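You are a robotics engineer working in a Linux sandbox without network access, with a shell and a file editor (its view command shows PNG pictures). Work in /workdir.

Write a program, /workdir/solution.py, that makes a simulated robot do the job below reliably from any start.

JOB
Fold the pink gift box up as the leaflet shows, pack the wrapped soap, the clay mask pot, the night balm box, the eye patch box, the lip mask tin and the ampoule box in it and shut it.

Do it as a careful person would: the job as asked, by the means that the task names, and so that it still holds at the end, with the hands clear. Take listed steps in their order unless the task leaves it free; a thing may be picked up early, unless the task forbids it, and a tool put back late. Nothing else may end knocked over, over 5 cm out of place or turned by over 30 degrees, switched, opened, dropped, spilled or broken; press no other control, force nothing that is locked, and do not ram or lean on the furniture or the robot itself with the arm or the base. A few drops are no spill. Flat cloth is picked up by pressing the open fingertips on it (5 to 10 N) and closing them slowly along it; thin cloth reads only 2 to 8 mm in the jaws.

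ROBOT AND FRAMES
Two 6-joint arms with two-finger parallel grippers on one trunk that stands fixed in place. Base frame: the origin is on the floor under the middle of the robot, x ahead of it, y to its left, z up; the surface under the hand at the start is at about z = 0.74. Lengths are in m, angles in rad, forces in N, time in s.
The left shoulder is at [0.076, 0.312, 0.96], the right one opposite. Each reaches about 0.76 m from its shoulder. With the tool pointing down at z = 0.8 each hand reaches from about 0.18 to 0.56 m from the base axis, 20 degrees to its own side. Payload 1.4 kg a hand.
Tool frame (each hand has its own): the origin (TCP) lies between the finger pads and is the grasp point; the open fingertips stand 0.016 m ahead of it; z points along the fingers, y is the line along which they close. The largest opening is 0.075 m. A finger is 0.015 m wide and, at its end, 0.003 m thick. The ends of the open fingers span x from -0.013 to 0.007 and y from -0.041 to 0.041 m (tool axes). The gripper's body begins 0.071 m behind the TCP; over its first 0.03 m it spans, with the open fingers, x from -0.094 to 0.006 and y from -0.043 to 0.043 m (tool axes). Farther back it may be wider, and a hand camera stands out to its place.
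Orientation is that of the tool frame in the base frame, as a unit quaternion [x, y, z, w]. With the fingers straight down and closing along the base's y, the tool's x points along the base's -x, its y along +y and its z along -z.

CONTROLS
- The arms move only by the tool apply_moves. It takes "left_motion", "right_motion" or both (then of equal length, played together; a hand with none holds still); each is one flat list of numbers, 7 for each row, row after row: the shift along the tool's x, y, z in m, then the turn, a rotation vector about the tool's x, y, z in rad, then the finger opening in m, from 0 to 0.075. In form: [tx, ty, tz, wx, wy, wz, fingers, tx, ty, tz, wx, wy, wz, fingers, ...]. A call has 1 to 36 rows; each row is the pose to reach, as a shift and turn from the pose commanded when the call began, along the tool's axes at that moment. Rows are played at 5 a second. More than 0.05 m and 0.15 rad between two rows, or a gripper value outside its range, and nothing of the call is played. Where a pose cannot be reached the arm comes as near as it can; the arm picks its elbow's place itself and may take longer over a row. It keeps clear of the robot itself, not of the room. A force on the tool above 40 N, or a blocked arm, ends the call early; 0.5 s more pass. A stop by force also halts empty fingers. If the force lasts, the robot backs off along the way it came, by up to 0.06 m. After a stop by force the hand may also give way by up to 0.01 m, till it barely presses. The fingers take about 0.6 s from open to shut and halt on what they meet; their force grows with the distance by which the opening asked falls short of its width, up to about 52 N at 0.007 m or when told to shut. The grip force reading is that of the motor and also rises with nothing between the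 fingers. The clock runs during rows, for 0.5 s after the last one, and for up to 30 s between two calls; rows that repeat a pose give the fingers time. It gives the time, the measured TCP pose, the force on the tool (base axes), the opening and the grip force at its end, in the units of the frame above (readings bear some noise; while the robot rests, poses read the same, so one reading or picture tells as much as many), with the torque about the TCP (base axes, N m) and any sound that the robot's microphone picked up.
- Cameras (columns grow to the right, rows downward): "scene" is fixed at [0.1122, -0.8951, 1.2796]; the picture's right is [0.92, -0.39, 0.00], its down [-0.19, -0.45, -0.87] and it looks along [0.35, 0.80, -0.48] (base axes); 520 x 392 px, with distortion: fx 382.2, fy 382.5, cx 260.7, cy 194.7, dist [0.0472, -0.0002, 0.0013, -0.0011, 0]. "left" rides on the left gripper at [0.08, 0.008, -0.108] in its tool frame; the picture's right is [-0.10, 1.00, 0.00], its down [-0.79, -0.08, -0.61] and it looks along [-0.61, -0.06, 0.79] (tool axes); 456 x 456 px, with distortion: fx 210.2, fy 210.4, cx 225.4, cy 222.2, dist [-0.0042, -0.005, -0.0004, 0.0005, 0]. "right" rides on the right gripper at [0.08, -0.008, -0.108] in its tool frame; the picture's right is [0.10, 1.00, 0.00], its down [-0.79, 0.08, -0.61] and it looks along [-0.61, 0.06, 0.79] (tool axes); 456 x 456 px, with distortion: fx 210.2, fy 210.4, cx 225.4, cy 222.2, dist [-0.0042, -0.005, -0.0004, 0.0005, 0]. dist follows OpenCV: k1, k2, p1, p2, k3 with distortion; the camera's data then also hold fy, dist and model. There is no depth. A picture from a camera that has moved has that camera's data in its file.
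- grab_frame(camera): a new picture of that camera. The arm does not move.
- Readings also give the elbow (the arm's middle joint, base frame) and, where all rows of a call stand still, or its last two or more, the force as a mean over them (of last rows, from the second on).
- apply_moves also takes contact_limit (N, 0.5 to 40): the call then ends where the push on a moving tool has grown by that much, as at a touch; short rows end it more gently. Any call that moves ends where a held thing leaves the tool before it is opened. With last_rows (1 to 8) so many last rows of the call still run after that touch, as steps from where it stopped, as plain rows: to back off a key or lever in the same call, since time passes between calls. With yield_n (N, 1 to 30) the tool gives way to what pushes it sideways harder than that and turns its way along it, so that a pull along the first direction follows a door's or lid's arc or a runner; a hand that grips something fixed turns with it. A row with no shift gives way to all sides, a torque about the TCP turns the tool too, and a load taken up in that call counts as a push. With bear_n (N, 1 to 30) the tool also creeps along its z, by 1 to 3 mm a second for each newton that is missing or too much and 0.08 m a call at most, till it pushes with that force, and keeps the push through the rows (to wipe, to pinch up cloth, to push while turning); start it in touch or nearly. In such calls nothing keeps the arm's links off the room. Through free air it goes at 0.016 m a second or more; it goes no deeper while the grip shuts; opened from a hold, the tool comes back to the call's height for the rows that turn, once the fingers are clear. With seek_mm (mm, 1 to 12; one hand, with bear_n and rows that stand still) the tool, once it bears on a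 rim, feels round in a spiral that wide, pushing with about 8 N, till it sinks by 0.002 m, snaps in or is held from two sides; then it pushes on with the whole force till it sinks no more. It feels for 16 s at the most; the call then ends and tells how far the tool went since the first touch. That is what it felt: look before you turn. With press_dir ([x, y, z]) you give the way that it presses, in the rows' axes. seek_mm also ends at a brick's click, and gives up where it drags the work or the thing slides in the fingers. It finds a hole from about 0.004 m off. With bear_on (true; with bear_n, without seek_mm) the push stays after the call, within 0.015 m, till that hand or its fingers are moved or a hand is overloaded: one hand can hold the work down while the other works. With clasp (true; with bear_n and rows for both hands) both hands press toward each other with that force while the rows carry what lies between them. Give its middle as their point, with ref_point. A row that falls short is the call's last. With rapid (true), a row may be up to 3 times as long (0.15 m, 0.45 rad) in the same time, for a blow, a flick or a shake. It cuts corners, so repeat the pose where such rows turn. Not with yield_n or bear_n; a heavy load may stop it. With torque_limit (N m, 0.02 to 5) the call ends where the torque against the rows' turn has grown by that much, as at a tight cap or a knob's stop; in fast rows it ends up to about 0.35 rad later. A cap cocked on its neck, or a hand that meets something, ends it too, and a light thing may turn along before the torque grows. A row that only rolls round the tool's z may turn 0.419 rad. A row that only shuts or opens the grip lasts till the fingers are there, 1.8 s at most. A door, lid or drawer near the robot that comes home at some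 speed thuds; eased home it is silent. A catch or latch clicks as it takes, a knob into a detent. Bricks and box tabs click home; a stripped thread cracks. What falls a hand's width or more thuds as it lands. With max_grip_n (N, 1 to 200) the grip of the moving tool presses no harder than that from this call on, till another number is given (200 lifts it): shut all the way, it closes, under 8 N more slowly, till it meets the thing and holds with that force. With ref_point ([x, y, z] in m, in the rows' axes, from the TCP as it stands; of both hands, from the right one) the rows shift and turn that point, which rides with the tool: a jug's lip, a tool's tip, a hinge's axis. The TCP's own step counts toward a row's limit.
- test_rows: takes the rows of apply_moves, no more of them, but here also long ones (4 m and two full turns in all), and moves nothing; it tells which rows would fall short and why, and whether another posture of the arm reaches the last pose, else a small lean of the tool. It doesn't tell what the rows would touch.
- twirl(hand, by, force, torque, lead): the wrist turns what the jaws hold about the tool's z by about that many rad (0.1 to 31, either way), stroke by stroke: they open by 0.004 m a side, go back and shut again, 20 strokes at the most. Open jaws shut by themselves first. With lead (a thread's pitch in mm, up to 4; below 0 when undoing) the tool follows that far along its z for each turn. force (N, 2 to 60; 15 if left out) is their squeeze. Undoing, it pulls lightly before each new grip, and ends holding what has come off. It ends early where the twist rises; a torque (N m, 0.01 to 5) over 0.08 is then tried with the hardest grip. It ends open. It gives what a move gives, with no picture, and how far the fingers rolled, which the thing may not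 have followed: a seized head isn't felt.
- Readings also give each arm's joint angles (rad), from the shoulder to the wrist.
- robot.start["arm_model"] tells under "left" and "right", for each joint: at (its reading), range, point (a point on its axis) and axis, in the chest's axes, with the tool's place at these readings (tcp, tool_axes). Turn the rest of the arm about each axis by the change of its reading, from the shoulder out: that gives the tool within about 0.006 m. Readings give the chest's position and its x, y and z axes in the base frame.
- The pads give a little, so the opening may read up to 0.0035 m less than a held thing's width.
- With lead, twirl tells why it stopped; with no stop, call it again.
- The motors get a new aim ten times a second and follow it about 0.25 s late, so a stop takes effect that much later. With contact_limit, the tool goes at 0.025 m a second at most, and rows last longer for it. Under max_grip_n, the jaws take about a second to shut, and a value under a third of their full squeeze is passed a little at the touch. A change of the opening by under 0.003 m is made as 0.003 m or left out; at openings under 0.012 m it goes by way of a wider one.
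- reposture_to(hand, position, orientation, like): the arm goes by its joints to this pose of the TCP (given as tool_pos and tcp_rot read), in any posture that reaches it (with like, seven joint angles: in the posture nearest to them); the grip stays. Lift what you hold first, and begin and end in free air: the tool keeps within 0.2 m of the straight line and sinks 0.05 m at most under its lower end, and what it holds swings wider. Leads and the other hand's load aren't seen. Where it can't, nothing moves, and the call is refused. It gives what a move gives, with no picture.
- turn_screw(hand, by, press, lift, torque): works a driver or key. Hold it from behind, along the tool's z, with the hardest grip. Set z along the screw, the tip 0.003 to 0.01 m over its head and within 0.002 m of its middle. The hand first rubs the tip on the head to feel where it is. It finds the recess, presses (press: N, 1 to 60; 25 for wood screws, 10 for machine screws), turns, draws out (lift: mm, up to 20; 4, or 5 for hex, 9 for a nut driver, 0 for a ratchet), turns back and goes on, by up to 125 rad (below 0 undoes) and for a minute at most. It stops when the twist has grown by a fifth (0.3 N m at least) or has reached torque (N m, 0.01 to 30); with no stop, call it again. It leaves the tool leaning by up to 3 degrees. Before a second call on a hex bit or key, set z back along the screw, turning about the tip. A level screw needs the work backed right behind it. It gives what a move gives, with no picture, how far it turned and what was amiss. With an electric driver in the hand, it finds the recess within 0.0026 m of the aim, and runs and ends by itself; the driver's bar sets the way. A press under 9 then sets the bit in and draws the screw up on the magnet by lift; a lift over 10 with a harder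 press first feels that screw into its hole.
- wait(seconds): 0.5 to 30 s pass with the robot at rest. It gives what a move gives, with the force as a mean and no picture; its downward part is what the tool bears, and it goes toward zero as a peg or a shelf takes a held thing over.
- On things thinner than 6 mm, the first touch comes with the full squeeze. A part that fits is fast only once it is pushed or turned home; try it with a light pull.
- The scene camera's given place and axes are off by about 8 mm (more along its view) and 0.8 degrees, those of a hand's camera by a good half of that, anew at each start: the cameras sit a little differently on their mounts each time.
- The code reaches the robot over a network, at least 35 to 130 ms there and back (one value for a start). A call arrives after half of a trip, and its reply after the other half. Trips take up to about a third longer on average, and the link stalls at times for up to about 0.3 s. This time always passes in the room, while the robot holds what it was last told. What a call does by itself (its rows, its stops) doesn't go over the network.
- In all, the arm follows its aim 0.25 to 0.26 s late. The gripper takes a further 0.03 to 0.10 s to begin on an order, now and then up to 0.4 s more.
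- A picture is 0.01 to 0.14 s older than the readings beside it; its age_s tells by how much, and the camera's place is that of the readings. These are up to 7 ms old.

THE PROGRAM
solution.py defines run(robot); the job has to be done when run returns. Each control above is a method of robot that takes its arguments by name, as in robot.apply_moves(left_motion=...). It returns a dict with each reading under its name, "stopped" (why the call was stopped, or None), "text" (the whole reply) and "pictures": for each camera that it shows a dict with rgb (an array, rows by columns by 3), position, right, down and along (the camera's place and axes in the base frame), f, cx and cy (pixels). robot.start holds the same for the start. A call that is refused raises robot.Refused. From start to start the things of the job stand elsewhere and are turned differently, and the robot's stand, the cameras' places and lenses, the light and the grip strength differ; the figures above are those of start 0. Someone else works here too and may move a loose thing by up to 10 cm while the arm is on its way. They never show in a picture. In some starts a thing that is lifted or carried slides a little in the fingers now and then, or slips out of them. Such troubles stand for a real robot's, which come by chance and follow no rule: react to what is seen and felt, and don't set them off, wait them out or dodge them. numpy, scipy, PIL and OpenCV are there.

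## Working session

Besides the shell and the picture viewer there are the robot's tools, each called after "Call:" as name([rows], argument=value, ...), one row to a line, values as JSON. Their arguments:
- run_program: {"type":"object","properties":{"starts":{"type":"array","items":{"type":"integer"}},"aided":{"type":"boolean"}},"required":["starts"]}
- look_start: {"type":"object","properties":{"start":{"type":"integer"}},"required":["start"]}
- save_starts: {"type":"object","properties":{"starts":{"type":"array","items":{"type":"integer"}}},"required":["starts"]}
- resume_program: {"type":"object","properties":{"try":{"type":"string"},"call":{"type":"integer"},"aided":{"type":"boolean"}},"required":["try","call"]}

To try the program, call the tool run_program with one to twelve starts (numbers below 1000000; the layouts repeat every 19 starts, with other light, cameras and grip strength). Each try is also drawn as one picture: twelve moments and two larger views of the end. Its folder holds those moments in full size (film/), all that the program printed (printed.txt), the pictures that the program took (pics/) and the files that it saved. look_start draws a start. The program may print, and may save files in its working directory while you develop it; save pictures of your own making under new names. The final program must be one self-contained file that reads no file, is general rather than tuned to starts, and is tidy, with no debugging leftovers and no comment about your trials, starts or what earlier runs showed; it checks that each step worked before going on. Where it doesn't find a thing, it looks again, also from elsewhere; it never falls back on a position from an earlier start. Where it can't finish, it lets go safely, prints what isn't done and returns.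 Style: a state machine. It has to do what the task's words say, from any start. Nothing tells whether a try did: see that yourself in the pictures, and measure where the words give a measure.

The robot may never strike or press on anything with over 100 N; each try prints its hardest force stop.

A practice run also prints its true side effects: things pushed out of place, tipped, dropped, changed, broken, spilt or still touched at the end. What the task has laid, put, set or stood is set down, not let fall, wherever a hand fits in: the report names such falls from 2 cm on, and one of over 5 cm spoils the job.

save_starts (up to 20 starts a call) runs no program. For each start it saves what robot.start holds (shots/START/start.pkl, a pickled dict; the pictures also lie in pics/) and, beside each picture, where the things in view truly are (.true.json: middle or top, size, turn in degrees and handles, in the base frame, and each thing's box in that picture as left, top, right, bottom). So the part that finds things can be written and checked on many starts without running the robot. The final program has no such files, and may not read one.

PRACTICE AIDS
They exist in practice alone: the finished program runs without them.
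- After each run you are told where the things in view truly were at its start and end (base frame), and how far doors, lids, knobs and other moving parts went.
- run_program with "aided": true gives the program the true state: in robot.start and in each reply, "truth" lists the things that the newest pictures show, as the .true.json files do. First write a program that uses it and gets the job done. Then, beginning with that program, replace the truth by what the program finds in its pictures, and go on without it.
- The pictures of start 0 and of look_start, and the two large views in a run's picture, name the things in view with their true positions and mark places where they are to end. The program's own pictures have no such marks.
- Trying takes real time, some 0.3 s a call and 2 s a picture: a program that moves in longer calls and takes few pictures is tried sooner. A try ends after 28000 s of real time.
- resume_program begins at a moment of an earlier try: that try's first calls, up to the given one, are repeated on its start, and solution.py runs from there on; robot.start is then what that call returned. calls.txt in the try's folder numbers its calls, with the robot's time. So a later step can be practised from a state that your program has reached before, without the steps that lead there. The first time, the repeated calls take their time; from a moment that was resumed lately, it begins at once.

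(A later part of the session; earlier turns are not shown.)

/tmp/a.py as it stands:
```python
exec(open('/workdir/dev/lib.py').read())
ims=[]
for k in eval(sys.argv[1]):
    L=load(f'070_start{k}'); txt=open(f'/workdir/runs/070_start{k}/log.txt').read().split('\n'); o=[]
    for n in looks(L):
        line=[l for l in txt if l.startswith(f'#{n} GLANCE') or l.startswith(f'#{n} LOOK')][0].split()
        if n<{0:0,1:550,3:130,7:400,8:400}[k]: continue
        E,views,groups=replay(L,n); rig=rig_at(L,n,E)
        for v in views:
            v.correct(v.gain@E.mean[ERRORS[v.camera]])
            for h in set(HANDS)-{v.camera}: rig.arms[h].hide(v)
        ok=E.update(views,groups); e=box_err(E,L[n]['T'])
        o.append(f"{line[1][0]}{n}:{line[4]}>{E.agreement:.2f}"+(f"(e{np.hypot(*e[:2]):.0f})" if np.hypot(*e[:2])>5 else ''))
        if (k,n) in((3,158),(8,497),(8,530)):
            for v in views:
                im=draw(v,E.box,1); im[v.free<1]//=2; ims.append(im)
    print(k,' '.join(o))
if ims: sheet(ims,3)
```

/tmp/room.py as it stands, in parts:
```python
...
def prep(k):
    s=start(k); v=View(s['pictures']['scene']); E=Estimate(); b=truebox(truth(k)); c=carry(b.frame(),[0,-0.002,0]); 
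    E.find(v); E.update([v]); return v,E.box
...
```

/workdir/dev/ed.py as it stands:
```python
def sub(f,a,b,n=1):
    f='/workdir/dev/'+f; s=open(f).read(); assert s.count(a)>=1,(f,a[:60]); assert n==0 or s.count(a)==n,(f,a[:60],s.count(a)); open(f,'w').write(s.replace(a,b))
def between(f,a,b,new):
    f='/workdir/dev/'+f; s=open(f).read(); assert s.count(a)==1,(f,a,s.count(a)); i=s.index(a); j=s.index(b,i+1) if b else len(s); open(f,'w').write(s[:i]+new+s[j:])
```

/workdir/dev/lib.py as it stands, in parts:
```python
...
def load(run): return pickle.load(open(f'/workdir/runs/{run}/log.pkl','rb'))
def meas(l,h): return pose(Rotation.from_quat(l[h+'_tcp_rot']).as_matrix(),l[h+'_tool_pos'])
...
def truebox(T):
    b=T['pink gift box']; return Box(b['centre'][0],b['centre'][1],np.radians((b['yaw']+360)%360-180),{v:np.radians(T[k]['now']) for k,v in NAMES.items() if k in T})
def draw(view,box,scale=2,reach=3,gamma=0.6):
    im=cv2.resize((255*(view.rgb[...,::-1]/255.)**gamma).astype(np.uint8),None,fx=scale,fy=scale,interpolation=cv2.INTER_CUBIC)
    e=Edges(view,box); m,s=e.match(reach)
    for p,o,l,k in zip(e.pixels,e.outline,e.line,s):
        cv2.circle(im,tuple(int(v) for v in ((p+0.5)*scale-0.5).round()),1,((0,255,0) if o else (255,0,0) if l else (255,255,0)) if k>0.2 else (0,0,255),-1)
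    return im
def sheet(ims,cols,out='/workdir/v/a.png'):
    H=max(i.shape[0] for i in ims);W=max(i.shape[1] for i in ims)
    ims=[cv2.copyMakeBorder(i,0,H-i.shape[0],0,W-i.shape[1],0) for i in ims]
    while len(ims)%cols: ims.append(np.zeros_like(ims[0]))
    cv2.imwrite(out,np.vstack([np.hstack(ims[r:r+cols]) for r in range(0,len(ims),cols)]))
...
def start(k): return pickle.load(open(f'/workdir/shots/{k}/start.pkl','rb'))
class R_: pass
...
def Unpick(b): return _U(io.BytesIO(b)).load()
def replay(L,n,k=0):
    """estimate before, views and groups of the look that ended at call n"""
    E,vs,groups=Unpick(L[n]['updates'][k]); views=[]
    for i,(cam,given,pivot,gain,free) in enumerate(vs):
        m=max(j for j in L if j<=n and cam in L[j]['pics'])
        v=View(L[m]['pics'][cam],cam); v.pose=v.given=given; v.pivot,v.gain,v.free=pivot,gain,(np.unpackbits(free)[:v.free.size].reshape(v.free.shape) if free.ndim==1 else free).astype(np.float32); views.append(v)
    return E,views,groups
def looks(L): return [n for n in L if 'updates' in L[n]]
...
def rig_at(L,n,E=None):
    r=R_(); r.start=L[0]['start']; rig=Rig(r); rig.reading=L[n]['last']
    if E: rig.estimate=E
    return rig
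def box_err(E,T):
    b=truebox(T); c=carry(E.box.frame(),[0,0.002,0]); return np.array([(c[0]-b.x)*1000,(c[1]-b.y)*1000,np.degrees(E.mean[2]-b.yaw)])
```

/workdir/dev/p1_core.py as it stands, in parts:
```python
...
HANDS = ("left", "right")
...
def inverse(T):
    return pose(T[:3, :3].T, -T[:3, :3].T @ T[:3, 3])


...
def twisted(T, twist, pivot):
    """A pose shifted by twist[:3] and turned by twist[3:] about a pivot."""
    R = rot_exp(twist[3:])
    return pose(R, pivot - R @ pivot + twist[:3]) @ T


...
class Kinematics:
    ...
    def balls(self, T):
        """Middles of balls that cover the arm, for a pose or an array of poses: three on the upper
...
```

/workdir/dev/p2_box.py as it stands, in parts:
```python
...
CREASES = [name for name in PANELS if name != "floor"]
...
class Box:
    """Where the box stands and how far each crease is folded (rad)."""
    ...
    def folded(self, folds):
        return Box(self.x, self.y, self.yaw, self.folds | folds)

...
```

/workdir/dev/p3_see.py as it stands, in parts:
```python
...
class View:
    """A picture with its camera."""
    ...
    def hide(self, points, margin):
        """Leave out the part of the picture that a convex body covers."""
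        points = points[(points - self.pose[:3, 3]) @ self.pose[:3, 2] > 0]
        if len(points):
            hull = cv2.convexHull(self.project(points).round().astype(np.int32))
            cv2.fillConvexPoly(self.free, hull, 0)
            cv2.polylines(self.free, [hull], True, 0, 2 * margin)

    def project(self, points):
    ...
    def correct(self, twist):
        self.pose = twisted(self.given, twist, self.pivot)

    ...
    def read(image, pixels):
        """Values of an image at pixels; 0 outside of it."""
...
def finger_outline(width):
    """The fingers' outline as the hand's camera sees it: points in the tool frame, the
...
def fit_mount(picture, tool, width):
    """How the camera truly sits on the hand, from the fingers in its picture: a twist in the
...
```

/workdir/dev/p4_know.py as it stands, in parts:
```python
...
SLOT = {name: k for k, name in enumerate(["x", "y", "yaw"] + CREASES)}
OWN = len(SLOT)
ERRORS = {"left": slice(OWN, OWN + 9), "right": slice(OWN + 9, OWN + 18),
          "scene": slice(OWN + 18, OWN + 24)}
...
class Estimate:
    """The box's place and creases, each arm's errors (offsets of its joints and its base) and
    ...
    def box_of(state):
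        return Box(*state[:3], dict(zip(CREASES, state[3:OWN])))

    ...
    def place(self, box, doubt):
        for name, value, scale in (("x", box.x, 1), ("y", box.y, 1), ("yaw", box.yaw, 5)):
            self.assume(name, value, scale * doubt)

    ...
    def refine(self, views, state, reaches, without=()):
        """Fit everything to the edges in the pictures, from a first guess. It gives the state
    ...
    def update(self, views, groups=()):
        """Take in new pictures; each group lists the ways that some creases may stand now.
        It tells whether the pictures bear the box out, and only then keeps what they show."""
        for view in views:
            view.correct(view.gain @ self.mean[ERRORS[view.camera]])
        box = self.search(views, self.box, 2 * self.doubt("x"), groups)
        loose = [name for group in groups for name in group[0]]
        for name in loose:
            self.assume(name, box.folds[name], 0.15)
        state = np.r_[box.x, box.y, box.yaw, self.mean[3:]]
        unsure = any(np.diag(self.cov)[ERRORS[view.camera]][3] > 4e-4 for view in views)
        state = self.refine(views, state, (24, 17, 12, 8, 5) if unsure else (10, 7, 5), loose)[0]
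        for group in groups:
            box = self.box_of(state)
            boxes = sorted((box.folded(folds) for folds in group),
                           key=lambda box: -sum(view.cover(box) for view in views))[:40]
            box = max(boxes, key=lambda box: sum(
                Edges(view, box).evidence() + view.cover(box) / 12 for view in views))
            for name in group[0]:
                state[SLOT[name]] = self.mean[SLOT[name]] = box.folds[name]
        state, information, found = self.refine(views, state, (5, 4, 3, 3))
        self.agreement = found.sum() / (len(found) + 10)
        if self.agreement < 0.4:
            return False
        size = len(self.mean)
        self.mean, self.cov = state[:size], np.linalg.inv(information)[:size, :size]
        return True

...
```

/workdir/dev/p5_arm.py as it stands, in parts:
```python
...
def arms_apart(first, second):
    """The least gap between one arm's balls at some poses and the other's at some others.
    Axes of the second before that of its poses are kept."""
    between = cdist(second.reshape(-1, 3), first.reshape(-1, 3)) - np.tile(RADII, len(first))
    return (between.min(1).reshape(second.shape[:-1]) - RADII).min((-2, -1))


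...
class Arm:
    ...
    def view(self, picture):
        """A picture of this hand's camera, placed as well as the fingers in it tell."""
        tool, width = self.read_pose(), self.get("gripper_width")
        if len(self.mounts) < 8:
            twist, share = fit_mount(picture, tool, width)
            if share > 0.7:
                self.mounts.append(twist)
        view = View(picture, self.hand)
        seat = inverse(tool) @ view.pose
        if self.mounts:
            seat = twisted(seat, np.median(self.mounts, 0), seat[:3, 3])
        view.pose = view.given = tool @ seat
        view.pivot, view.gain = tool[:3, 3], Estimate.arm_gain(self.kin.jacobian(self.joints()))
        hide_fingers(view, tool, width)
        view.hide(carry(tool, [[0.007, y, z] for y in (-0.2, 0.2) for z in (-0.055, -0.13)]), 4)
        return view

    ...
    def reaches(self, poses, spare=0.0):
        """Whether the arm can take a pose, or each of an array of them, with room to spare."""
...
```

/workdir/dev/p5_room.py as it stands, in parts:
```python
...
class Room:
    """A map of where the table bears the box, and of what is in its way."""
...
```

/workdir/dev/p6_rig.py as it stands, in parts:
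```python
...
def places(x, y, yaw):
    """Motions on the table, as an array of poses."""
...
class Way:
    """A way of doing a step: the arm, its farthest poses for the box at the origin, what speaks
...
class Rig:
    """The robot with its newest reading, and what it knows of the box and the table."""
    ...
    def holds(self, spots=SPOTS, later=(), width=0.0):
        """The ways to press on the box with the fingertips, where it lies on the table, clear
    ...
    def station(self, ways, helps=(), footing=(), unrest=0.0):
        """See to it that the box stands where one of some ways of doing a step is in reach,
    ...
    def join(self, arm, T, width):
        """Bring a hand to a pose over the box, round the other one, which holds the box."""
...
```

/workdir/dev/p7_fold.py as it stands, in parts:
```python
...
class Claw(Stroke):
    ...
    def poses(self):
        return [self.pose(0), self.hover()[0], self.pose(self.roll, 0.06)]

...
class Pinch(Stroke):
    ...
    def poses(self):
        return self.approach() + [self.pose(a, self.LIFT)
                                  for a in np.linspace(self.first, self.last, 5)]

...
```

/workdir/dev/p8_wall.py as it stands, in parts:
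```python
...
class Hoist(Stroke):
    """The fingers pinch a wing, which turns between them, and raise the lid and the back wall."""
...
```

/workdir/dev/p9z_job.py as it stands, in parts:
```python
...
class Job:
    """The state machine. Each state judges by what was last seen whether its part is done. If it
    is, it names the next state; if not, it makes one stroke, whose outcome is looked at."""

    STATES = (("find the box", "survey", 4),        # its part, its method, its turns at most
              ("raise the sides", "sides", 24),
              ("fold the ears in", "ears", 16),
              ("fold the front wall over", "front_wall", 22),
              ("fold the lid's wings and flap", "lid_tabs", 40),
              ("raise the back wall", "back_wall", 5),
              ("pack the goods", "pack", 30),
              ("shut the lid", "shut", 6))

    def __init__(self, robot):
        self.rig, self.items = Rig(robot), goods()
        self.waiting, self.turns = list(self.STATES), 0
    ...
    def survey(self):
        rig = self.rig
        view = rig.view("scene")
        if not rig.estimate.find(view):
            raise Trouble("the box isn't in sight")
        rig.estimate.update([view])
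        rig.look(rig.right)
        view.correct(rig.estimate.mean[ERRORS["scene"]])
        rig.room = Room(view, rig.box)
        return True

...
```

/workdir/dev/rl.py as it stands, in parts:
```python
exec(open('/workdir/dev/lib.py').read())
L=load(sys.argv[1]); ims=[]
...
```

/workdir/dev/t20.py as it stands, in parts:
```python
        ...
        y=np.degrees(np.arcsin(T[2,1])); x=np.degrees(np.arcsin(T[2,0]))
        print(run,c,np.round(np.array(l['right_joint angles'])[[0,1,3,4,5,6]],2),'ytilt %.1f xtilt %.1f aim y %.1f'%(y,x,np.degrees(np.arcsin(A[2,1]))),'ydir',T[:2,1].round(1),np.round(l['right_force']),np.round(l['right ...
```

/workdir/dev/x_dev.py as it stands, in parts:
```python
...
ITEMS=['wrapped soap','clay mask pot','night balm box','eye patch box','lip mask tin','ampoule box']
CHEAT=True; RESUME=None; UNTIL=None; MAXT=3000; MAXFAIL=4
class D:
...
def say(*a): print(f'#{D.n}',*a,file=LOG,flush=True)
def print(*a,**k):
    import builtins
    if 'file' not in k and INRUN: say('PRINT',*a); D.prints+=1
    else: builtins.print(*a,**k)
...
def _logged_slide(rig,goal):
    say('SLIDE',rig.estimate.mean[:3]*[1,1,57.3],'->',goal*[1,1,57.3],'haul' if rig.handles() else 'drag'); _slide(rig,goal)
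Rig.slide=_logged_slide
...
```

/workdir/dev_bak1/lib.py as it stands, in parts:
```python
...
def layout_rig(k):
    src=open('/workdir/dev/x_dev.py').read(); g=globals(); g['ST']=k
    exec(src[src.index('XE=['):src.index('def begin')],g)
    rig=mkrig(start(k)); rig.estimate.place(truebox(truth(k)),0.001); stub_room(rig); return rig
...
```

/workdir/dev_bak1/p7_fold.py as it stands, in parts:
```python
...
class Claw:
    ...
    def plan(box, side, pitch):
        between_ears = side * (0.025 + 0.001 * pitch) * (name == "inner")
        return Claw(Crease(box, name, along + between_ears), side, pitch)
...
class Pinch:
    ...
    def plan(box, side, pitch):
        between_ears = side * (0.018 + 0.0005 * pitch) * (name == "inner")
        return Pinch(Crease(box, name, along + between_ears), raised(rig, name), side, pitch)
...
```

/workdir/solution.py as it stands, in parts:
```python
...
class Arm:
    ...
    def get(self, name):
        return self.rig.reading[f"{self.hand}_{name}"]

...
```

View /workdir/v/a.png

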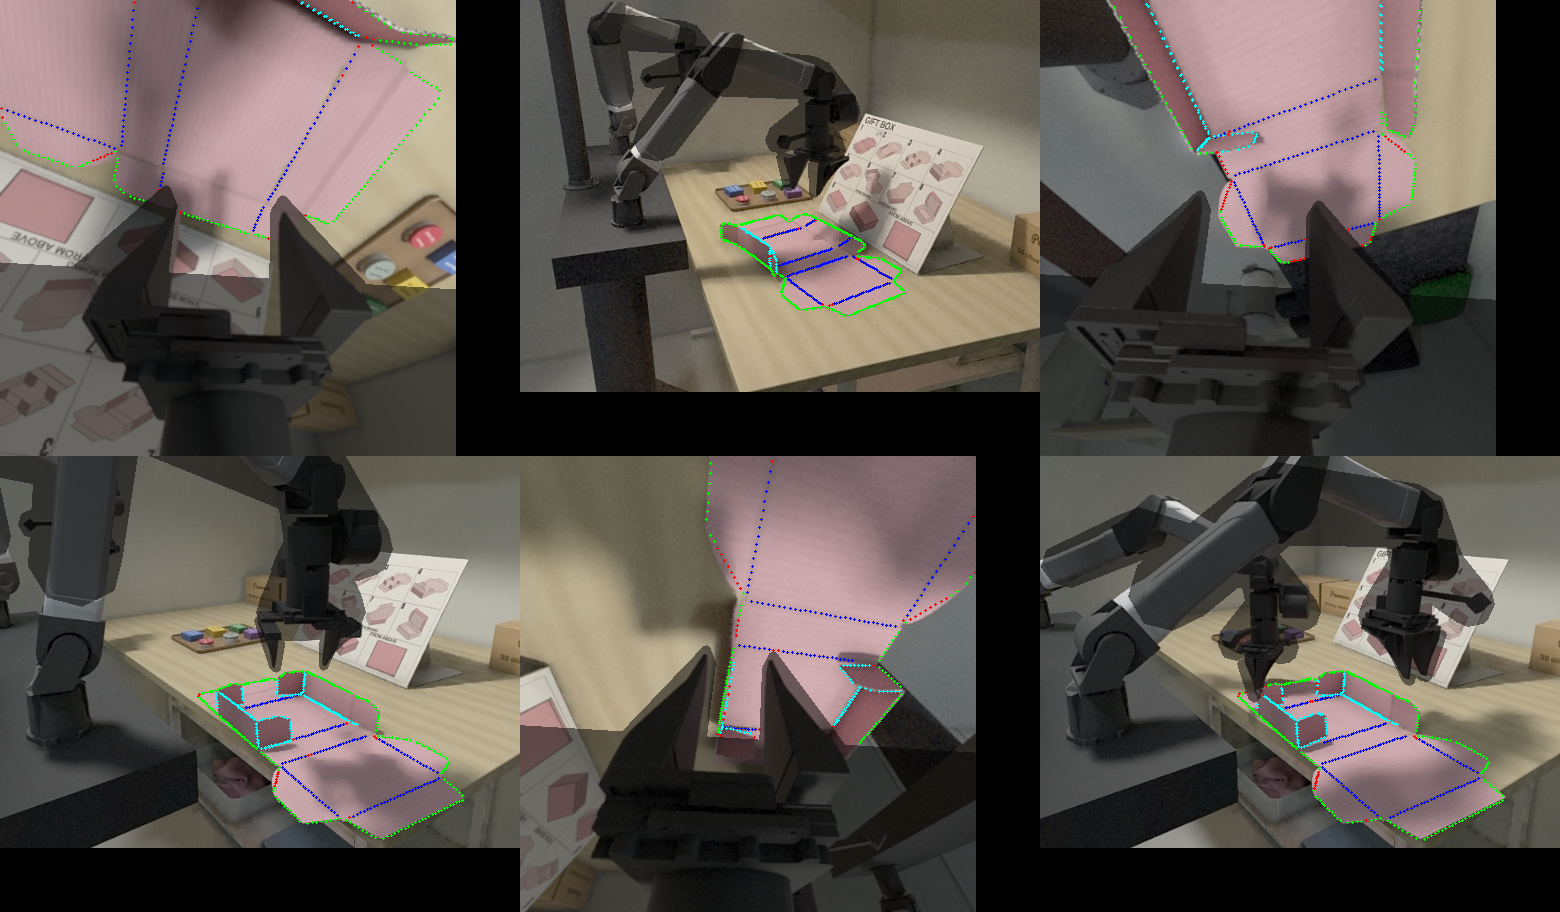

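```bash
cd /workdir; grep -E "^#(14[0-3]|15[0-9]|17[0-4]|187) " runs/070_start3/log.txt | cut -c1-210 | grep -v STROKE | tail -16
```

```text
#150   bite<play r tip [ 525 -264   -1] err [ 15 -17  18] w 63.8 g 14 F [ 2  1 21] [419 -292 0 y15 t0] 
#151   press<play r tip [ 526 -263    2] err [ 18 -17  22] w 60.8 g 14 F [ 3  1 26] [419 -292 0 y15 t0] far=8
#152   press<play r tip [ 523 -264    9] err [ 30 -15  26] w 58.5 g 9 F [ 1  0 22] [419 -292 0 y15 t0] far=23
#153   press<play r tip [ 520 -262   15] err [42 -7 34] w 48.6 g 0 F [ 1  0 15] [417 -292 0 y16 t0] far=13
#154   press<play r tip [ 534 -258   24] err [19 -3 18] w 74.1 g 0 F [-3 -2 11] [417 -292 0 y16 t0] far=13
#155   play<perform r tip [ 551 -252   79] err [11  5 -4] w 74.5 g 0 F [-6 -2  0] [416 -291 0 y16 t0] far=13
#155 TURN sides 9 t=197
#156   travel<fly r tip [ 463 -274  133] err [ 0  0 -7] w 74.5 g 0 F [8 1 0] [416 -291 0 y16 t0] near=90 far=13
#158 LOOK BAD True 0.49 at 0.421 -0.277 16 err [ 4.3 15.8 -0.4] near 91/90 far 16/13 fw 3/0? nfe -17/-17? nbe -18/-17? 0.4s
#159   travel<fly l tip [ 312 -145   77] err [-1  6 -5] w 0.0 g 42 F [-3  4  1] [416 -291 0 y16 t0] far=13 nfe=-17
#170   bear<pin l tip [ 316 -155   -6] err [ 27 -42  34] w 0.0 g 42 F [ 0 -3  9] [420 -300 0 y16 t0] near=90 far=13 nfe=-17
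#171   bear<pin l tip [ 316 -155   -7] err [ 27 -41  33] w 0.0 g 42 F [-2  2 16] [420 -300 0 y16 t0] near=90 far=13 nfe=-17
#172   travel<join r tip [ 531 -256   80] err [-2  2 -4] w 74.5 g 0 F [-9 -4  0] [420 -300 0 y16 t0] far=13 nfe=-17
#174 GLANCE BAD True 0.51 at 0.413 -0.288 16 err [-7.8 13.4  0.5] near 90/90? far 13/13 nfe -18/-17 nbe -17/-17? 0.2s
#187 LOOK good True 0.53 at 0.417 -0.295 15 err [-1.2  7.6 -0. ] near 90/90 far 82/81 nfe -18/-17? nbe -18/-17? 1.0s
#187 TURN ears 0 t=250
```

```bash
cd /workdir; python3 - <<'EOF'
exec(open('/workdir/dev/ed.py').read())
between('p4_know.py','''        state = np.r_[box.x, box.y, box.yaw, self.mean[3:]]''','''        for group in groups:
            box = self.box_of(state)''','''        unsure = any(np.diag(self.cov)[ERRORS[view.camera]][3] > 4e-4 for view in views)
        state = max((self.refine(views, first, (24, 17, 12, 8, 5) if unsure else (10, 7, 5), loose)
                     for first in (np.r_[box.x, box.y, box.yaw, self.mean[3:]], self.mean)),
                    key=lambda fit: fit[2].sum())[0]
''')
sub('p4_know.py','self.agreement < 0.4','self.agreement < 0.35')
EOF
python3 /tmp/a.py "[3,8]"
```

```text
3 L140:0.60>0.60 G143:0.56>0.59 L158:0.49>0.52(e16) G174:0.51>0.56(e16) L187:0.53>0.54(e8) G197:0.53>0.55(e10) L214:0.59>0.59(e7)
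8 G408:0.42>0.52 L424:0.53>0.58 G434:0.36>0.44 L450:0.41>0.47 G461:0.35>0.44 L477:0.46>0.51 G487:0.41>0.44 L497:0.40>0.45 G508:0.38>0.49 L518:0.41>0.47 G530:0.30>0.40 L546:0.43>0.52 G558:0.37>0.44 L568:0.43>0.48 G579:0.45>0.49 L589:0.49>0.52
```

```bash
cd /workdir; cat > /tmp/b.py <<'EOF'
exec(open('/workdir/dev/lib.py').read())
L=load('070_start3')
for n in (140,143,158):
    E,views,groups=replay(L,n); print(n,'prior err',box_err(E,L[n]['T']),'sd',np.sqrt(np.diag(E.cov))[:3],'errR',E.mean[ERRORS['right']]*([57.3]*6+[1000]*3),'sc',E.mean[ERRORS['scene']]*([1000]*3+[57.3]*3))
rig=rig_at(L,n,E)
for v in views:
    v.correct(v.gain@E.mean[ERRORS[v.camera]])
    for h in set(HANDS)-{v.camera}: rig.arms[h].hide(v)
ims=[draw(v,E.box.folded({'far':0.23}),1.5) for v in views]
st,info,f=E.refine(views,E.mean,(10,7,5),['far']); print(st[:3]-E.mean[:3],f.sum(),len(f),st[-12:])
E.update(views,groups); print(box_err(E,L[n]['T']),'errR',E.mean[ERRORS['right']]*([57.3]*6+[1000]*3),'sc',E.mean[ERRORS['scene']]*([1000]*3+[57.3]*3))
print({k:L[n]['T']['pink gift box'][k] for k in ('centre','yaw','size')},L[n]['fresh'][:3])
sheet(ims,2)
EOF
python3 /tmp/b.py
```

```text
140 prior err [-27.862  -4.805   4.304] sd [0.009 0.009 0.041] errR [ 0.068  0.058  0.434 -1.354 -1.341 -2.084 -7.772  2.816  4.652] sc [ 1.625 -6.854 -3.103 -0.164  0.888 -0.049]
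143 prior err [0. 0. 0.] sd [0.005 0.005 0.025] errR [ 0.068  0.058  0.434 -1.354 -1.341 -2.084 -7.772  2.816  4.652] sc [ 1.625 -6.854 -3.103 -0.164  0.888 -0.049]
158 prior err [-4.612 -1.287 -0.428] sd [0.008 0.009 0.041] errR [-0.123 -0.342  0.487 -0.979 -1.306 -2.269 -4.698  2.796  3.342] sc [ 2.996 -7.302 -2.928 -0.174  0.891 -0.04 ]
[-0.001  0.015  0.025] 144.6626268489668 373 [-0.    -0.001 -0.002  0.002  0.    -0.008  0.     0.001  0.     0.003 -0.002  0.009]
[ 4.284 15.69  -0.382] errR [-0.245 -0.334  0.495 -0.983 -1.289 -2.487 -4.84   2.959  3.412] sc [ 4.076 -7.78  -2.879 -0.156  0.904  0.04 ]
{'centre': [0.416, -0.291, 0.741], 'yaw': -164.0, 'size': [0.192, 0.149, 0.002]} ['pink gift box', 'wrapped soap', 'inside']
```

View /workdir/v/a.png

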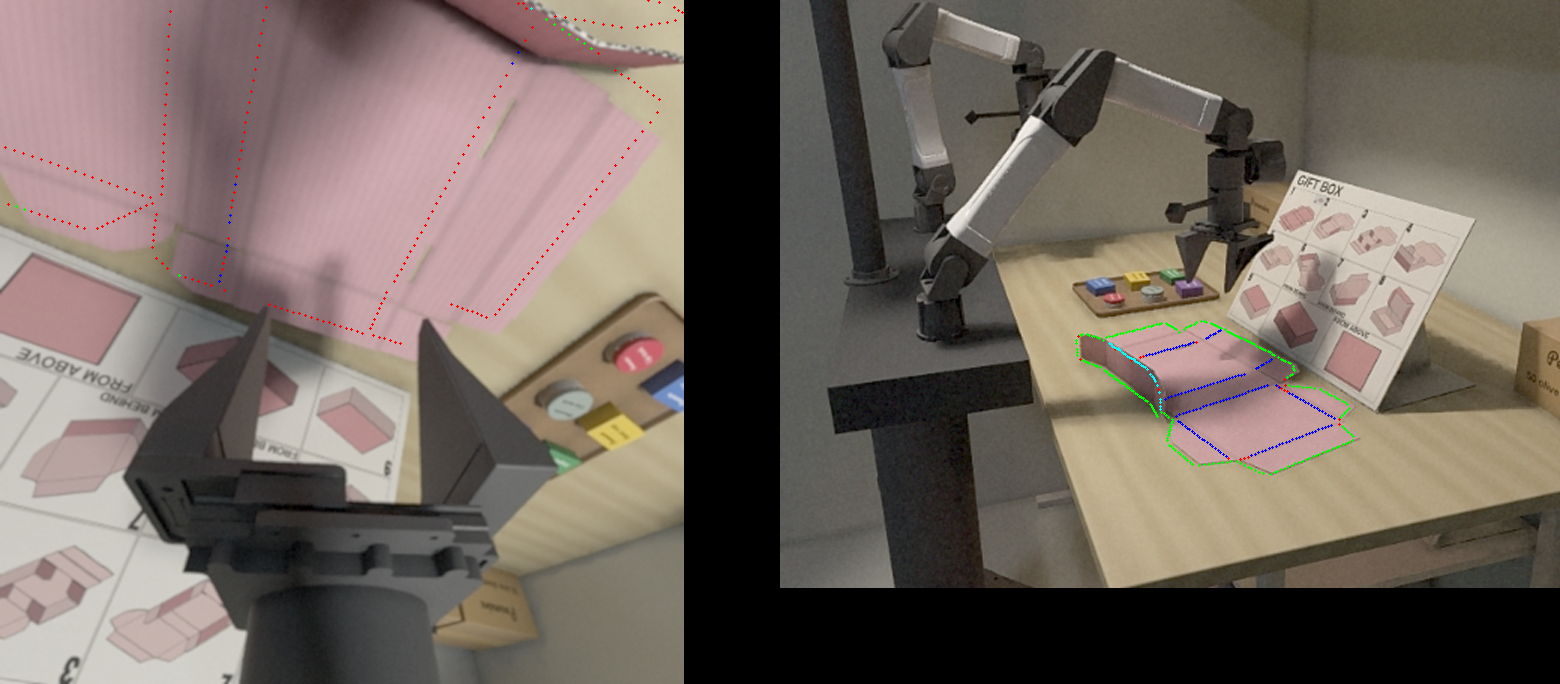

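```bash
cd /workdir; cat > /tmp/b.py <<'EOF'
exec(open('/workdir/dev/lib.py').read())
for k in eval(sys.argv[1]):
  L=load(f'070_start{k}')
  for q in (0,0.01):
    M=None; o=[]; N=looks(L)
    if k!=3: N=N[:8]+N[-14:]
    for n in N:
        E,views,groups=replay(L,n); rig=rig_at(L,n,E)
        if M is not None:
            # own calibration, logged box prior moved by the last disagreement
            C=np.zeros_like(E.cov); C[:OWN,:OWN]=np.diag(np.diag(E.cov)[:OWN]); C[:3,:3]+=np.diag([.005,.005,.02])**2; C[OWN:,OWN:]=M.cov[OWN:,OWN:]+q*Estimate().cov[OWN:,OWN:]*np.outer(*[np.arange(24)<18]*2)
            E.cov=C; E.mean[OWN:]=M.mean[OWN:]
        for v in views:
            v.correct(v.gain@E.mean[ERRORS[v.camera]])
            for h in set(HANDS)-{v.camera}: rig.arms[h].hide(v)
        ok=E.update(views,groups); M=E
        if 'pink gift box' in L[n]['T']: e=box_err(E,L[n]['T']); o.append(f"{views[0].camera[0]}{np.hypot(*e[:2]):.0f}")
    print(k,q,' '.join(o),'R',(E.mean[ERRORS['right']]*([57.3]*6+[1000]*3)).round(1))
EOF
(python3 /tmp/b.py "[0,7]" > /tmp/o1 2>&1 &) ; python3 /tmp/b.py "[3,8]"; sleep 8; cat /tmp/o1
```

```text
3 0 s9 r12 r5 r2 r5 r4 r2 r1 r4 r4 r2 r3 r3 r4 r3 r3 r5 r1 r7 r15 r17 r6 r10 r6 R [-0.7 -0.5  0.5 -0.8 -1.2 -3.3 -5.5  4.2  3.1]
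3 0.01 s9 r12 r5 r2 r5 r3 r3 r1 r4 r3 r3 r2 r3 r4 r3 r2 r5 r2 r7 r14 r15 r5 r8 r4 R [-0.7 -0.5  0.5 -0.7 -0.8 -3.3 -5.3  3.6  1.7]
8 0 s6 r3 r5 r4 r4 r4 l3 l4 r4 r2 r2 r3 r3 r3 r2 r3 r3 r2 r2 r3 r3 r3 R [-0.2  0.5  0.1  1.7 -0.2  1.1  7.9 -3.1  1.6]
8 0.01 s6 r3 r5 r3 r4 r3 l3 l4 r4 r3 r3 r3 r3 r4 r2 r4 r3 r3 r2 r3 r3 r3 R [-0.1  0.3  0.1  1.7 -0.3  1.3  7.  -3.6  0.3]
0 0 s7 r2 r2 r3 r2 r2 r1 r2 r5 r4 r3 r3 r4 r3 r5 r3 r3 r3 r2 r4 r1 r2 R [ 0.1  0.2  0.1  0.3  0.1  0.3 -1.8 -1.2  0.4]
0 0.01 s7 r2 r2 r3 r2 r2 r1 r2 r5 r4 r3 r3 r4 r4 r5 r3 r3 r3 r2 r5 r2 r2 R [ 0.1  0.1  0.2 -0.2  0.1  0.4 -3.7 -1.2  0.4]
7 0 s8 r2 r4 r4 r3 r3 r3 r3 r4 r6 r3 r1 r5 r4 r4 r4 r6 r5 r4 r4 r2 r2 R [-0.1  0.   0.1 -1.5 -1.6 -2.2 -8.3 -2.3  1.1]
7 0.01 s8 r2 r4 r4 r3 r3 r3 r4 r4 r5 r4 r2 r4 r4 r4 r4 r6 r5 r3 r4 r2 r3 R [-0.1 -0.   0.2 -1.5 -1.7 -2.2 -8.5 -2.7  1.1]
```

```bash
cd /workdir; cat > /tmp/b.py <<'EOF'
exec(open('/workdir/dev/lib.py').read())
for k in (3,0,7):
    L=load(f'070_start{k}'); n=max(j for j in L if 'state' in L[j] and j<160); rig=Unpick(L[n]['state']).rig
    m=np.array(rig.right.mounts)*([1000]*3+[57.3]*3); print(k,len(m),np.median(m,0).round(2),m.std(0).round(2))
L=load('070_start3')
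for n in looks(L)[1:]:
    l=L[n]['last']; T=meas(l,'right'); print(n,'cam hdg %.0f'%np.degrees(np.arctan2(T[1,0],T[0,0])),'pitch %.0f'%np.degrees(np.arccos(-T[2,2])),T[:3,3].round(2),np.degrees(l['right_joint angles']).round(0)[[0,4,5,6]],box_err(replay(L,n)[0],L[n]['T']).round(0)) if n in(9,11,23,26,38,101,115,124,140,143,158,174,187,197,214) else 0
EOF
python3 /tmp/b.py
```

```text
Traceback (most recent call last):
  File "/tmp/b.py", line 4, in <module>
    m=np.array(rig.right.mounts)*([1000]*3+[57.3]*3); print(k,len(m),np.median(m,0).round(2),m.std(0).round(2))
      ~~~~~~~~~~~~~~~~~~~~~~~~~~^^~~~~~~~~~~~~~~~~~~
ValueError: operands could not be broadcast together with shapes (0,) (6,) 
```

```bash
cd /workdir; cat > /tmp/b.py <<'EOF'
exec(open('/workdir/dev/lib.py').read())
S=[1000]*3+[57.3]*3
for k in range(19):
    s=start(k); print(k,' '.join('%.2f'%fit_mount(s['pictures'][h],meas(s,h),s[h+'_gripper_width'])[1] for h in HANDS),end=' | ')
print()
L=load('070_start3'); ims=[]
for n in [n for n in L if n and 'right' in L[n]['pics']][::3][:7]:
    l=L[n]['last']; T=meas(l,'right'); w=l['right_gripper_width']; p=L[n]['pics']['right']; t,sh=fit_mount(p,T,w); print(n,(t*S).round(1),round(sh,2))
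    v=View(p); v.pose=v.given=inverse(T)@v.pose; v.pivot=v.given[:3,3]; v.correct(t)
    im=cv2.resize((255*(v.rgb[...,::-1]/255.)**0.6).astype(np.uint8),None,fx=2,fy=2,interpolation=cv2.INTER_CUBIC)
    for q in v.project(finger_outline(w)[0]): cv2.circle(im,tuple(int(x) for x in (q*2+0.5).round()),1,(0,255,0),-1)
    ims.append(im[380:720,100:800])
sheet(ims[:4],2)
EOF
python3 /tmp/b.py
```

```text
0 0.75 0.84 | 1 0.83 0.75 | 2 0.71 0.75 | 3 0.81 0.76 | 4 0.77 0.85 | 5 0.87 0.74 | 6 0.85 0.87 | 7 0.74 0.83 | 8 0.78 0.88 | 9 0.85 0.80 | 10 0.81 0.86 | 11 0.75 0.81 | 12 0.69 0.87 | 13 0.73 0.81 | 14 0.79 0.78 | 15 0.79 0.84 | 16 0.71 0.80 | 17 0.77 0.82 | 18 0.82 0.89 | 
2 [ 8.  -5.6 -3.4  0.   0.2  0.2] 0.61
25 [ 7.5 -4.7 -3.3 -0.1  0.1  0.2] 0.68
52 [ 7.5 -4.1 -3.8 -0.1  0.2  0.2] 0.66
70 [ 6.9 -4.9 -3.3 -0.1  0.2  0.2] 0.5
97 [ 7.2 -3.4 -3.5 -0.1  0.2  0.1] 0.68
123 [ 6.8 -4.9 -2.4 -0.   0.2  0.2] 0.51
157 [ 9.4 -5.2 -3.6 -0.1  0.2  0.2] 0.58
```

View /workdir/v/a.png

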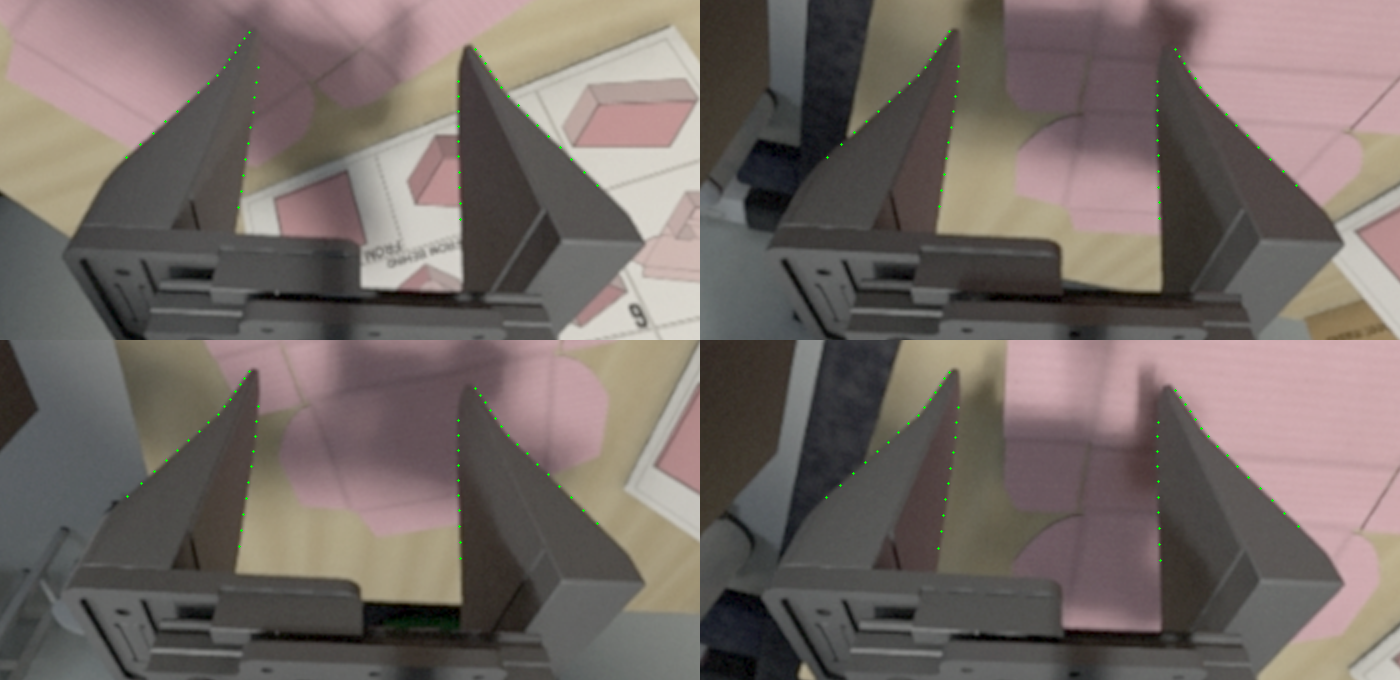

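```bash
cd /workdir; python3 - <<'EOF'
exec(open('/workdir/dev/ed.py').read())
between('p5_arm.py','        if len(self.mounts) < 8:','        view.pivot, view.gain','''        if len(self.mounts) < 16:
            self.mounts.append(fit_mount(picture, tool, width))
        best = sorted(self.mounts, key=lambda fit: -fit[1])[:len(self.mounts) // 2 + 1]
        view = View(picture, self.hand)
        seat = inverse(tool) @ view.pose
        view.pose = view.given = tool @ twisted(seat, np.median([twist for twist, _ in best], 0),
                                                seat[:3, 3])
''')
sub('p9z_job.py','''        view = rig.view("scene")
''','''        for hand in HANDS:                  # the fingers show how each camera sits
            rig.view(hand)
        view = rig.view("scene")
''')
between('p4_know.py','''        state = max((self.refine''','''        for group in groups:
            box = self.box_of(state)''','''        state = self.refine(views, np.r_[box.x, box.y, box.yaw, self.mean[3:]],
                            (24, 17, 12, 8, 5) if unsure else (10, 7, 5), loose)[0]
''')
sub('p9z_job.py','''"sides", 24''','''"sides", 30''')
sub('p9z_job.py','''"ears", 16''','''"ears", 24''')
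sub('p9z_job.py','''"front_wall", 22''','''"front_wall", 30''')
sub('x_dev.py','CHEAT=True;','CHEAT=False;')
sub('x_dev.py',"""say('SLIDE',rig.estimate.mean[:3]*[1,1,57.3],'->',goal*[1,1,57.3],""","""say('SLIDE','by %.0f %.0f %.0f'%tuple((goal-rig.estimate.mean[:3])*[1000,1000,57.3]),""")
EOF
cat > /tmp/dry.py <<'EOF'
exec(open('/workdir/dev/lib.py').read())
PREP=pickle.load(open('/tmp/prep.pkl','rb'))
def dry(k):
    r=R_(); r.start=start(k); job=Job(r); rig=job.rig; E=rig.estimate; out=[]; t0=time.time()
    pic,T,b=PREP[k]; v=View(pic); v.pose=T; E.place(Box(*b),0.001); rig.room=Room(v,rig.box)
    def slide(goal): out.append('>%.0f,%.0f,%.0f'%(goal[0]*100,goal[1]*100,np.degrees(goal[2]))); E.mean[:3]=goal
    rig.slide=slide
    def setf(**f):
        for n,a in f.items(): E.mean[SLOT[n]]=np.radians(a)
    def perform(rig,plan,kinds,pins=None,aids=None,arms=None):
        t=time.time(); strokes={kind:plan(rig.model,*kind) for kind in kinds}
        ways=[Way(arm,s.poses(),kinds[kind],kind=kind,elbow=s.elbow) for kind,s in strokes.items() for arm in arms or rig.arms.values()]
        team=rig.station(ways,[g for g in (pins,aids) if g is not None],strokes[ways[0].kind].footing)
        s=strokes[ways[0].kind]; n=type(s).__name__; t=time.time()-t; slow='(%.0fs)'%t if t>8 else ''
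        if not team: out.append('NO-'+n+slow); return False
        c=sum(w.cost for w in team); g=''
        if len(team)>1: g='/%.0f'%(1000*min(arms_apart(team[0].arm.kin.balls(rig.place@team[0].poses[h.beside]),h.arm.kin.balls(rig.place@h.poses)) for h in team[1:]))
        out.append(n[:2]+(team[0].arm.hand[0] if arms is None else '')+'%.0f'%c+g+slow); name=list(s.outcomes[0][0])[0]
        f={'Claw':{name:20},'Scoop':{name:90},'Fork':{name:79},'Squeeze':{name:94},'Lift':dict(front=31,inner=66,top=6),'Tuck':dict(front=90,top=86,inner=94),'Pinch':{name:48 if name=='flap' else 70},'Clamp':{name:93},'Hoist':dict(back=22),'Shut':dict(back=88,lid=92)}[n]
        setf(**f); return True
    globals()['perform']=perform
    for _,state,most in Job.STATES[1:]:
        if state=='pack': continue
        try:
            while not getattr(job,state)(): pass
        except Trouble as e: out.append('TROUBLE'); break
        out.append('|')
    print(k,'%.0f,%.0f,%.0f'%(b[0]*100,b[1]*100,np.degrees(b[2])),' '.join(out),'%.0fs'%(time.time()-t0),flush=True)
for k in eval(sys.argv[1]): dry(k)
EOF
export OMP_NUM_THREADS=1; (timeout 550 python3 /tmp/dry.py "[0,1,2,3]" > /tmp/o1 2>&1 &) ; timeout 550 python3 /tmp/dry.py "[4,6,7,8]"; sleep 20; cat /tmp/o1
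```

```text
4 37,-28,-15 >43,-28,-15 Cl0 Scr2/39 >40,-28,-15 Cl1 Scr3/50 | >43,-37,13 >41,-31,13 For4/28 For4/28 For3/37 Sqr2/58 For2/34 Sqr2/51 | Cl6 >35,-26,13 Scl2/46 >35,-17,3 Lil6/32 >41,-22,-10 Tul5/27 | >35,-22,17 Cl1 Pi3 Cl0 Cl0 >31,-19,-1 Pi0 Cl0 Cl0 Pi0 | NO-Hoist TROUBLE 5s
6 36,-22,1 >39,-40,15 Cl0 Scr3/36 Cl0 Scr3/40 | >42,-36,15 For5/28 For4/28 For3/35 Sqr2/45 >33,-27,1 For1/30 Sqr0/31 | Cl6 >33,-22,1 Scl2/34 >36,-13,1 Lil4/34 >40,-13,-8 Tul3/26 | >43,-13,-8 Cl0 >31,-31,33 Pi3 Cl0 >31,-22,6 Cl0 Pi3 Cl0 Cl0 Pi0 | >41,-16,6 Ho4/11 | Sh2/56 | 5s
7 45,-31,5 >42,-31,5 Cl0 Scr2/37 Cl3 >33,-27,5 Scr2/31 | >39,-22,-9 For5/17 >42,-27,5 For4/30 For2/48 Sqr1/43 For2/38 Sqr0/75 | Cl6 >36,-22,-9 Scl3/32 >36,-16,-9 Lil6/38 >42,-16,5 Tul4/35 | Cl3 Pi5 Cl0 Cl3 >30,-25,5 Pi3 Cl0 Cl0 Pi0 | >40,-16,5 Ho4/11 | Sh2/56 | 5s
8 49,-12,-22 >52,-21,-9 Cl3 Scr2/35 >40,-30,5 Cl0 Scr3/31 | >43,-30,19 For4/28 For4/28 For2/89 Sqr2/80 >40,-26,19 For2/34 Sqr0/54 | Cl6 >40,-21,19 Scl2/46 >40,-12,5 Lil6/37 Tul3/35 | >40,-17,33 Cl4 >40,-26,33 Pi6 Cl2 >40,-21,5 Cl0 >46,-8,-36 Pi0 Cl0 >49,-8,-22 Cl0 Pi0 | >49,-3,-64 Ho4/29 | >43,-3,-9 Sh0/55 | 5s
0 42,-21,4 Cl0 Scr2/30 >39,-21,4 Cl0 Scr2/31 | For4/14 For4/19 For1/35 Sqr0/84 For1/37 Sqr0/33 | Cl6 Scl2/34 >36,-12,4 Lil4/32 >42,-16,4 Tul4/35 | Cl1 >34,-16,22 Pi3 Cl0 Cl0 >30,-19,4 Pi0 Cl0 Cl0 Pi0 | NO-Hoist TROUBLE 5s
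1 41,-15,0 >47,-15,0 Cl3 Scr2/37 >38,-19,14 Cl0 Scr1/26 | >44,-19,14 For5/33 >41,-24,0 For4/30 For2/31 Sqr0/65 For1/46 Sqr0/36 | Cl6 Scl5/45 >38,-15,0 Lil6/37 >41,-10,-13 Tul4/36 | >50,-6,-13 Cl0 >53,-10,-68 Pi3 Cl0 Cl0 Pi0 Cl0 >50,-10,-27 Cl0 Pi0 | NO-Hoist TROUBLE 5s
2 38,-12,-28 >44,-17,-1 Cl0 Scr2/37 >38,-17,-1 Cl1 Scr2/32 | For4/15 >32,-8,-1 Fol1/39 >38,-12,13 For1/30 Sqr0/38 For1/33 Sqr0/31 | Cl6 Scl2/34 Lil6/30 >41,-12,-1 Tul3/31 | Cl0 >32,-17,27 Pi3 Cl0 Cl0 >30,-20,-1 Pi0 Cl0 Cl0 Pi0 | >40,-14,8 Ho4/11 | Sh2/56 | 5s
3 39,-29,19 Cl0 Scr2/37 Cl0 Scr3/36 | >41,-29,10 For4/26 For4/28 For2/55 Sqr1/49 For2/56 Sqr0/72 | Cl6 >38,-24,10 Scl3/45 >36,-18,10 Lil6/13 >42,-18,-4 Tul4/32 | Cl0 >33,-23,38 Pi3 Cl0 >36,-23,10 Cl0 >30,-20,1 Pi0 Cl0 Cl0 Pi0 | NO-Hoist TROUBLE 5s
```

```bash
cd /workdir; cat > /tmp/b.py <<'EOF'
exec(open('/workdir/dev/lib.py').read())
r=R_(); r.start=start(0); rig=Rig(r); E=rig.estimate
for n in CREASES: E.mean[SLOT[n]]=np.radians({'back':0,'lid':0,'flap':48,'top':86}.get(n,92))
for spots in ([("floor",0.036)],[("floor",0.0)],[("floor",0.05)]):
  pins=rig.holds(spots,[{"back":math.pi/2}])
  for pitch in (0,12,24):
    o=[]
    for x,y,a in ((.36,-.2,0),(.42,-.2,0),(.42,-.15,0),(.42,-.2,20),(.42,-.2,-20),(.36,-.15,0)):
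        T=places(x,y,np.radians(a)); best=-99
        for wing in ('far wing','near wing'):
            P=T@np.array(Hoist(rig.model,wing,pitch).poses())
            if not rig.right.reaches(P).all(): continue
            G=np.array([T@w.poses for w in pins if w.arm is rig.left]); G=G[rig.left.reaches(G).all(1)]
            if len(G): best=max(best,1000*arms_apart(rig.right.kin.balls(P),rig.left.kin.balls(G)).max())
        o.append('%4.0f'%best)
    print(spots,len(pins),pitch,*o)
EOF
python3 /tmp/b.py
```

```text
[('floor', 0.036)] 36 0  -99  -99   -7  -99  -99  -18
[('floor', 0.036)] 36 12  -99  -99  -12  -99  -99  -18
[('floor', 0.036)] 36 24  -99  -99  -99  -99  -99  -27
[('floor', 0.0)] 4 0  -99  -99  -99  -99  -99  -42
[('floor', 0.0)] 4 12  -99  -99  -99  -99  -99  -34
[('floor', 0.0)] 4 24  -99  -99  -99  -99  -99  -71Traceback (most recent call last):
  File "/tmp/b.py", line 13, in <module>
    G=np.array([T@w.poses for w in pins if w.arm is rig.left]); G=G[rig.left.reaches(G).all(1)]
                                                                    ~~~~~~~~~~~~~~~~^^^
  File "/workdir/dev/p5_arm.py", line 104, in reaches
    q = self.kin.solve(poses - pose(p=error[6:]) + np.eye(4)) - error[:6]
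                       ~~~~~~^~~~~~~~~~~~~~~~~~~
ValueError: operands could not be broadcast together with shapes (0,) (4,4) 
```

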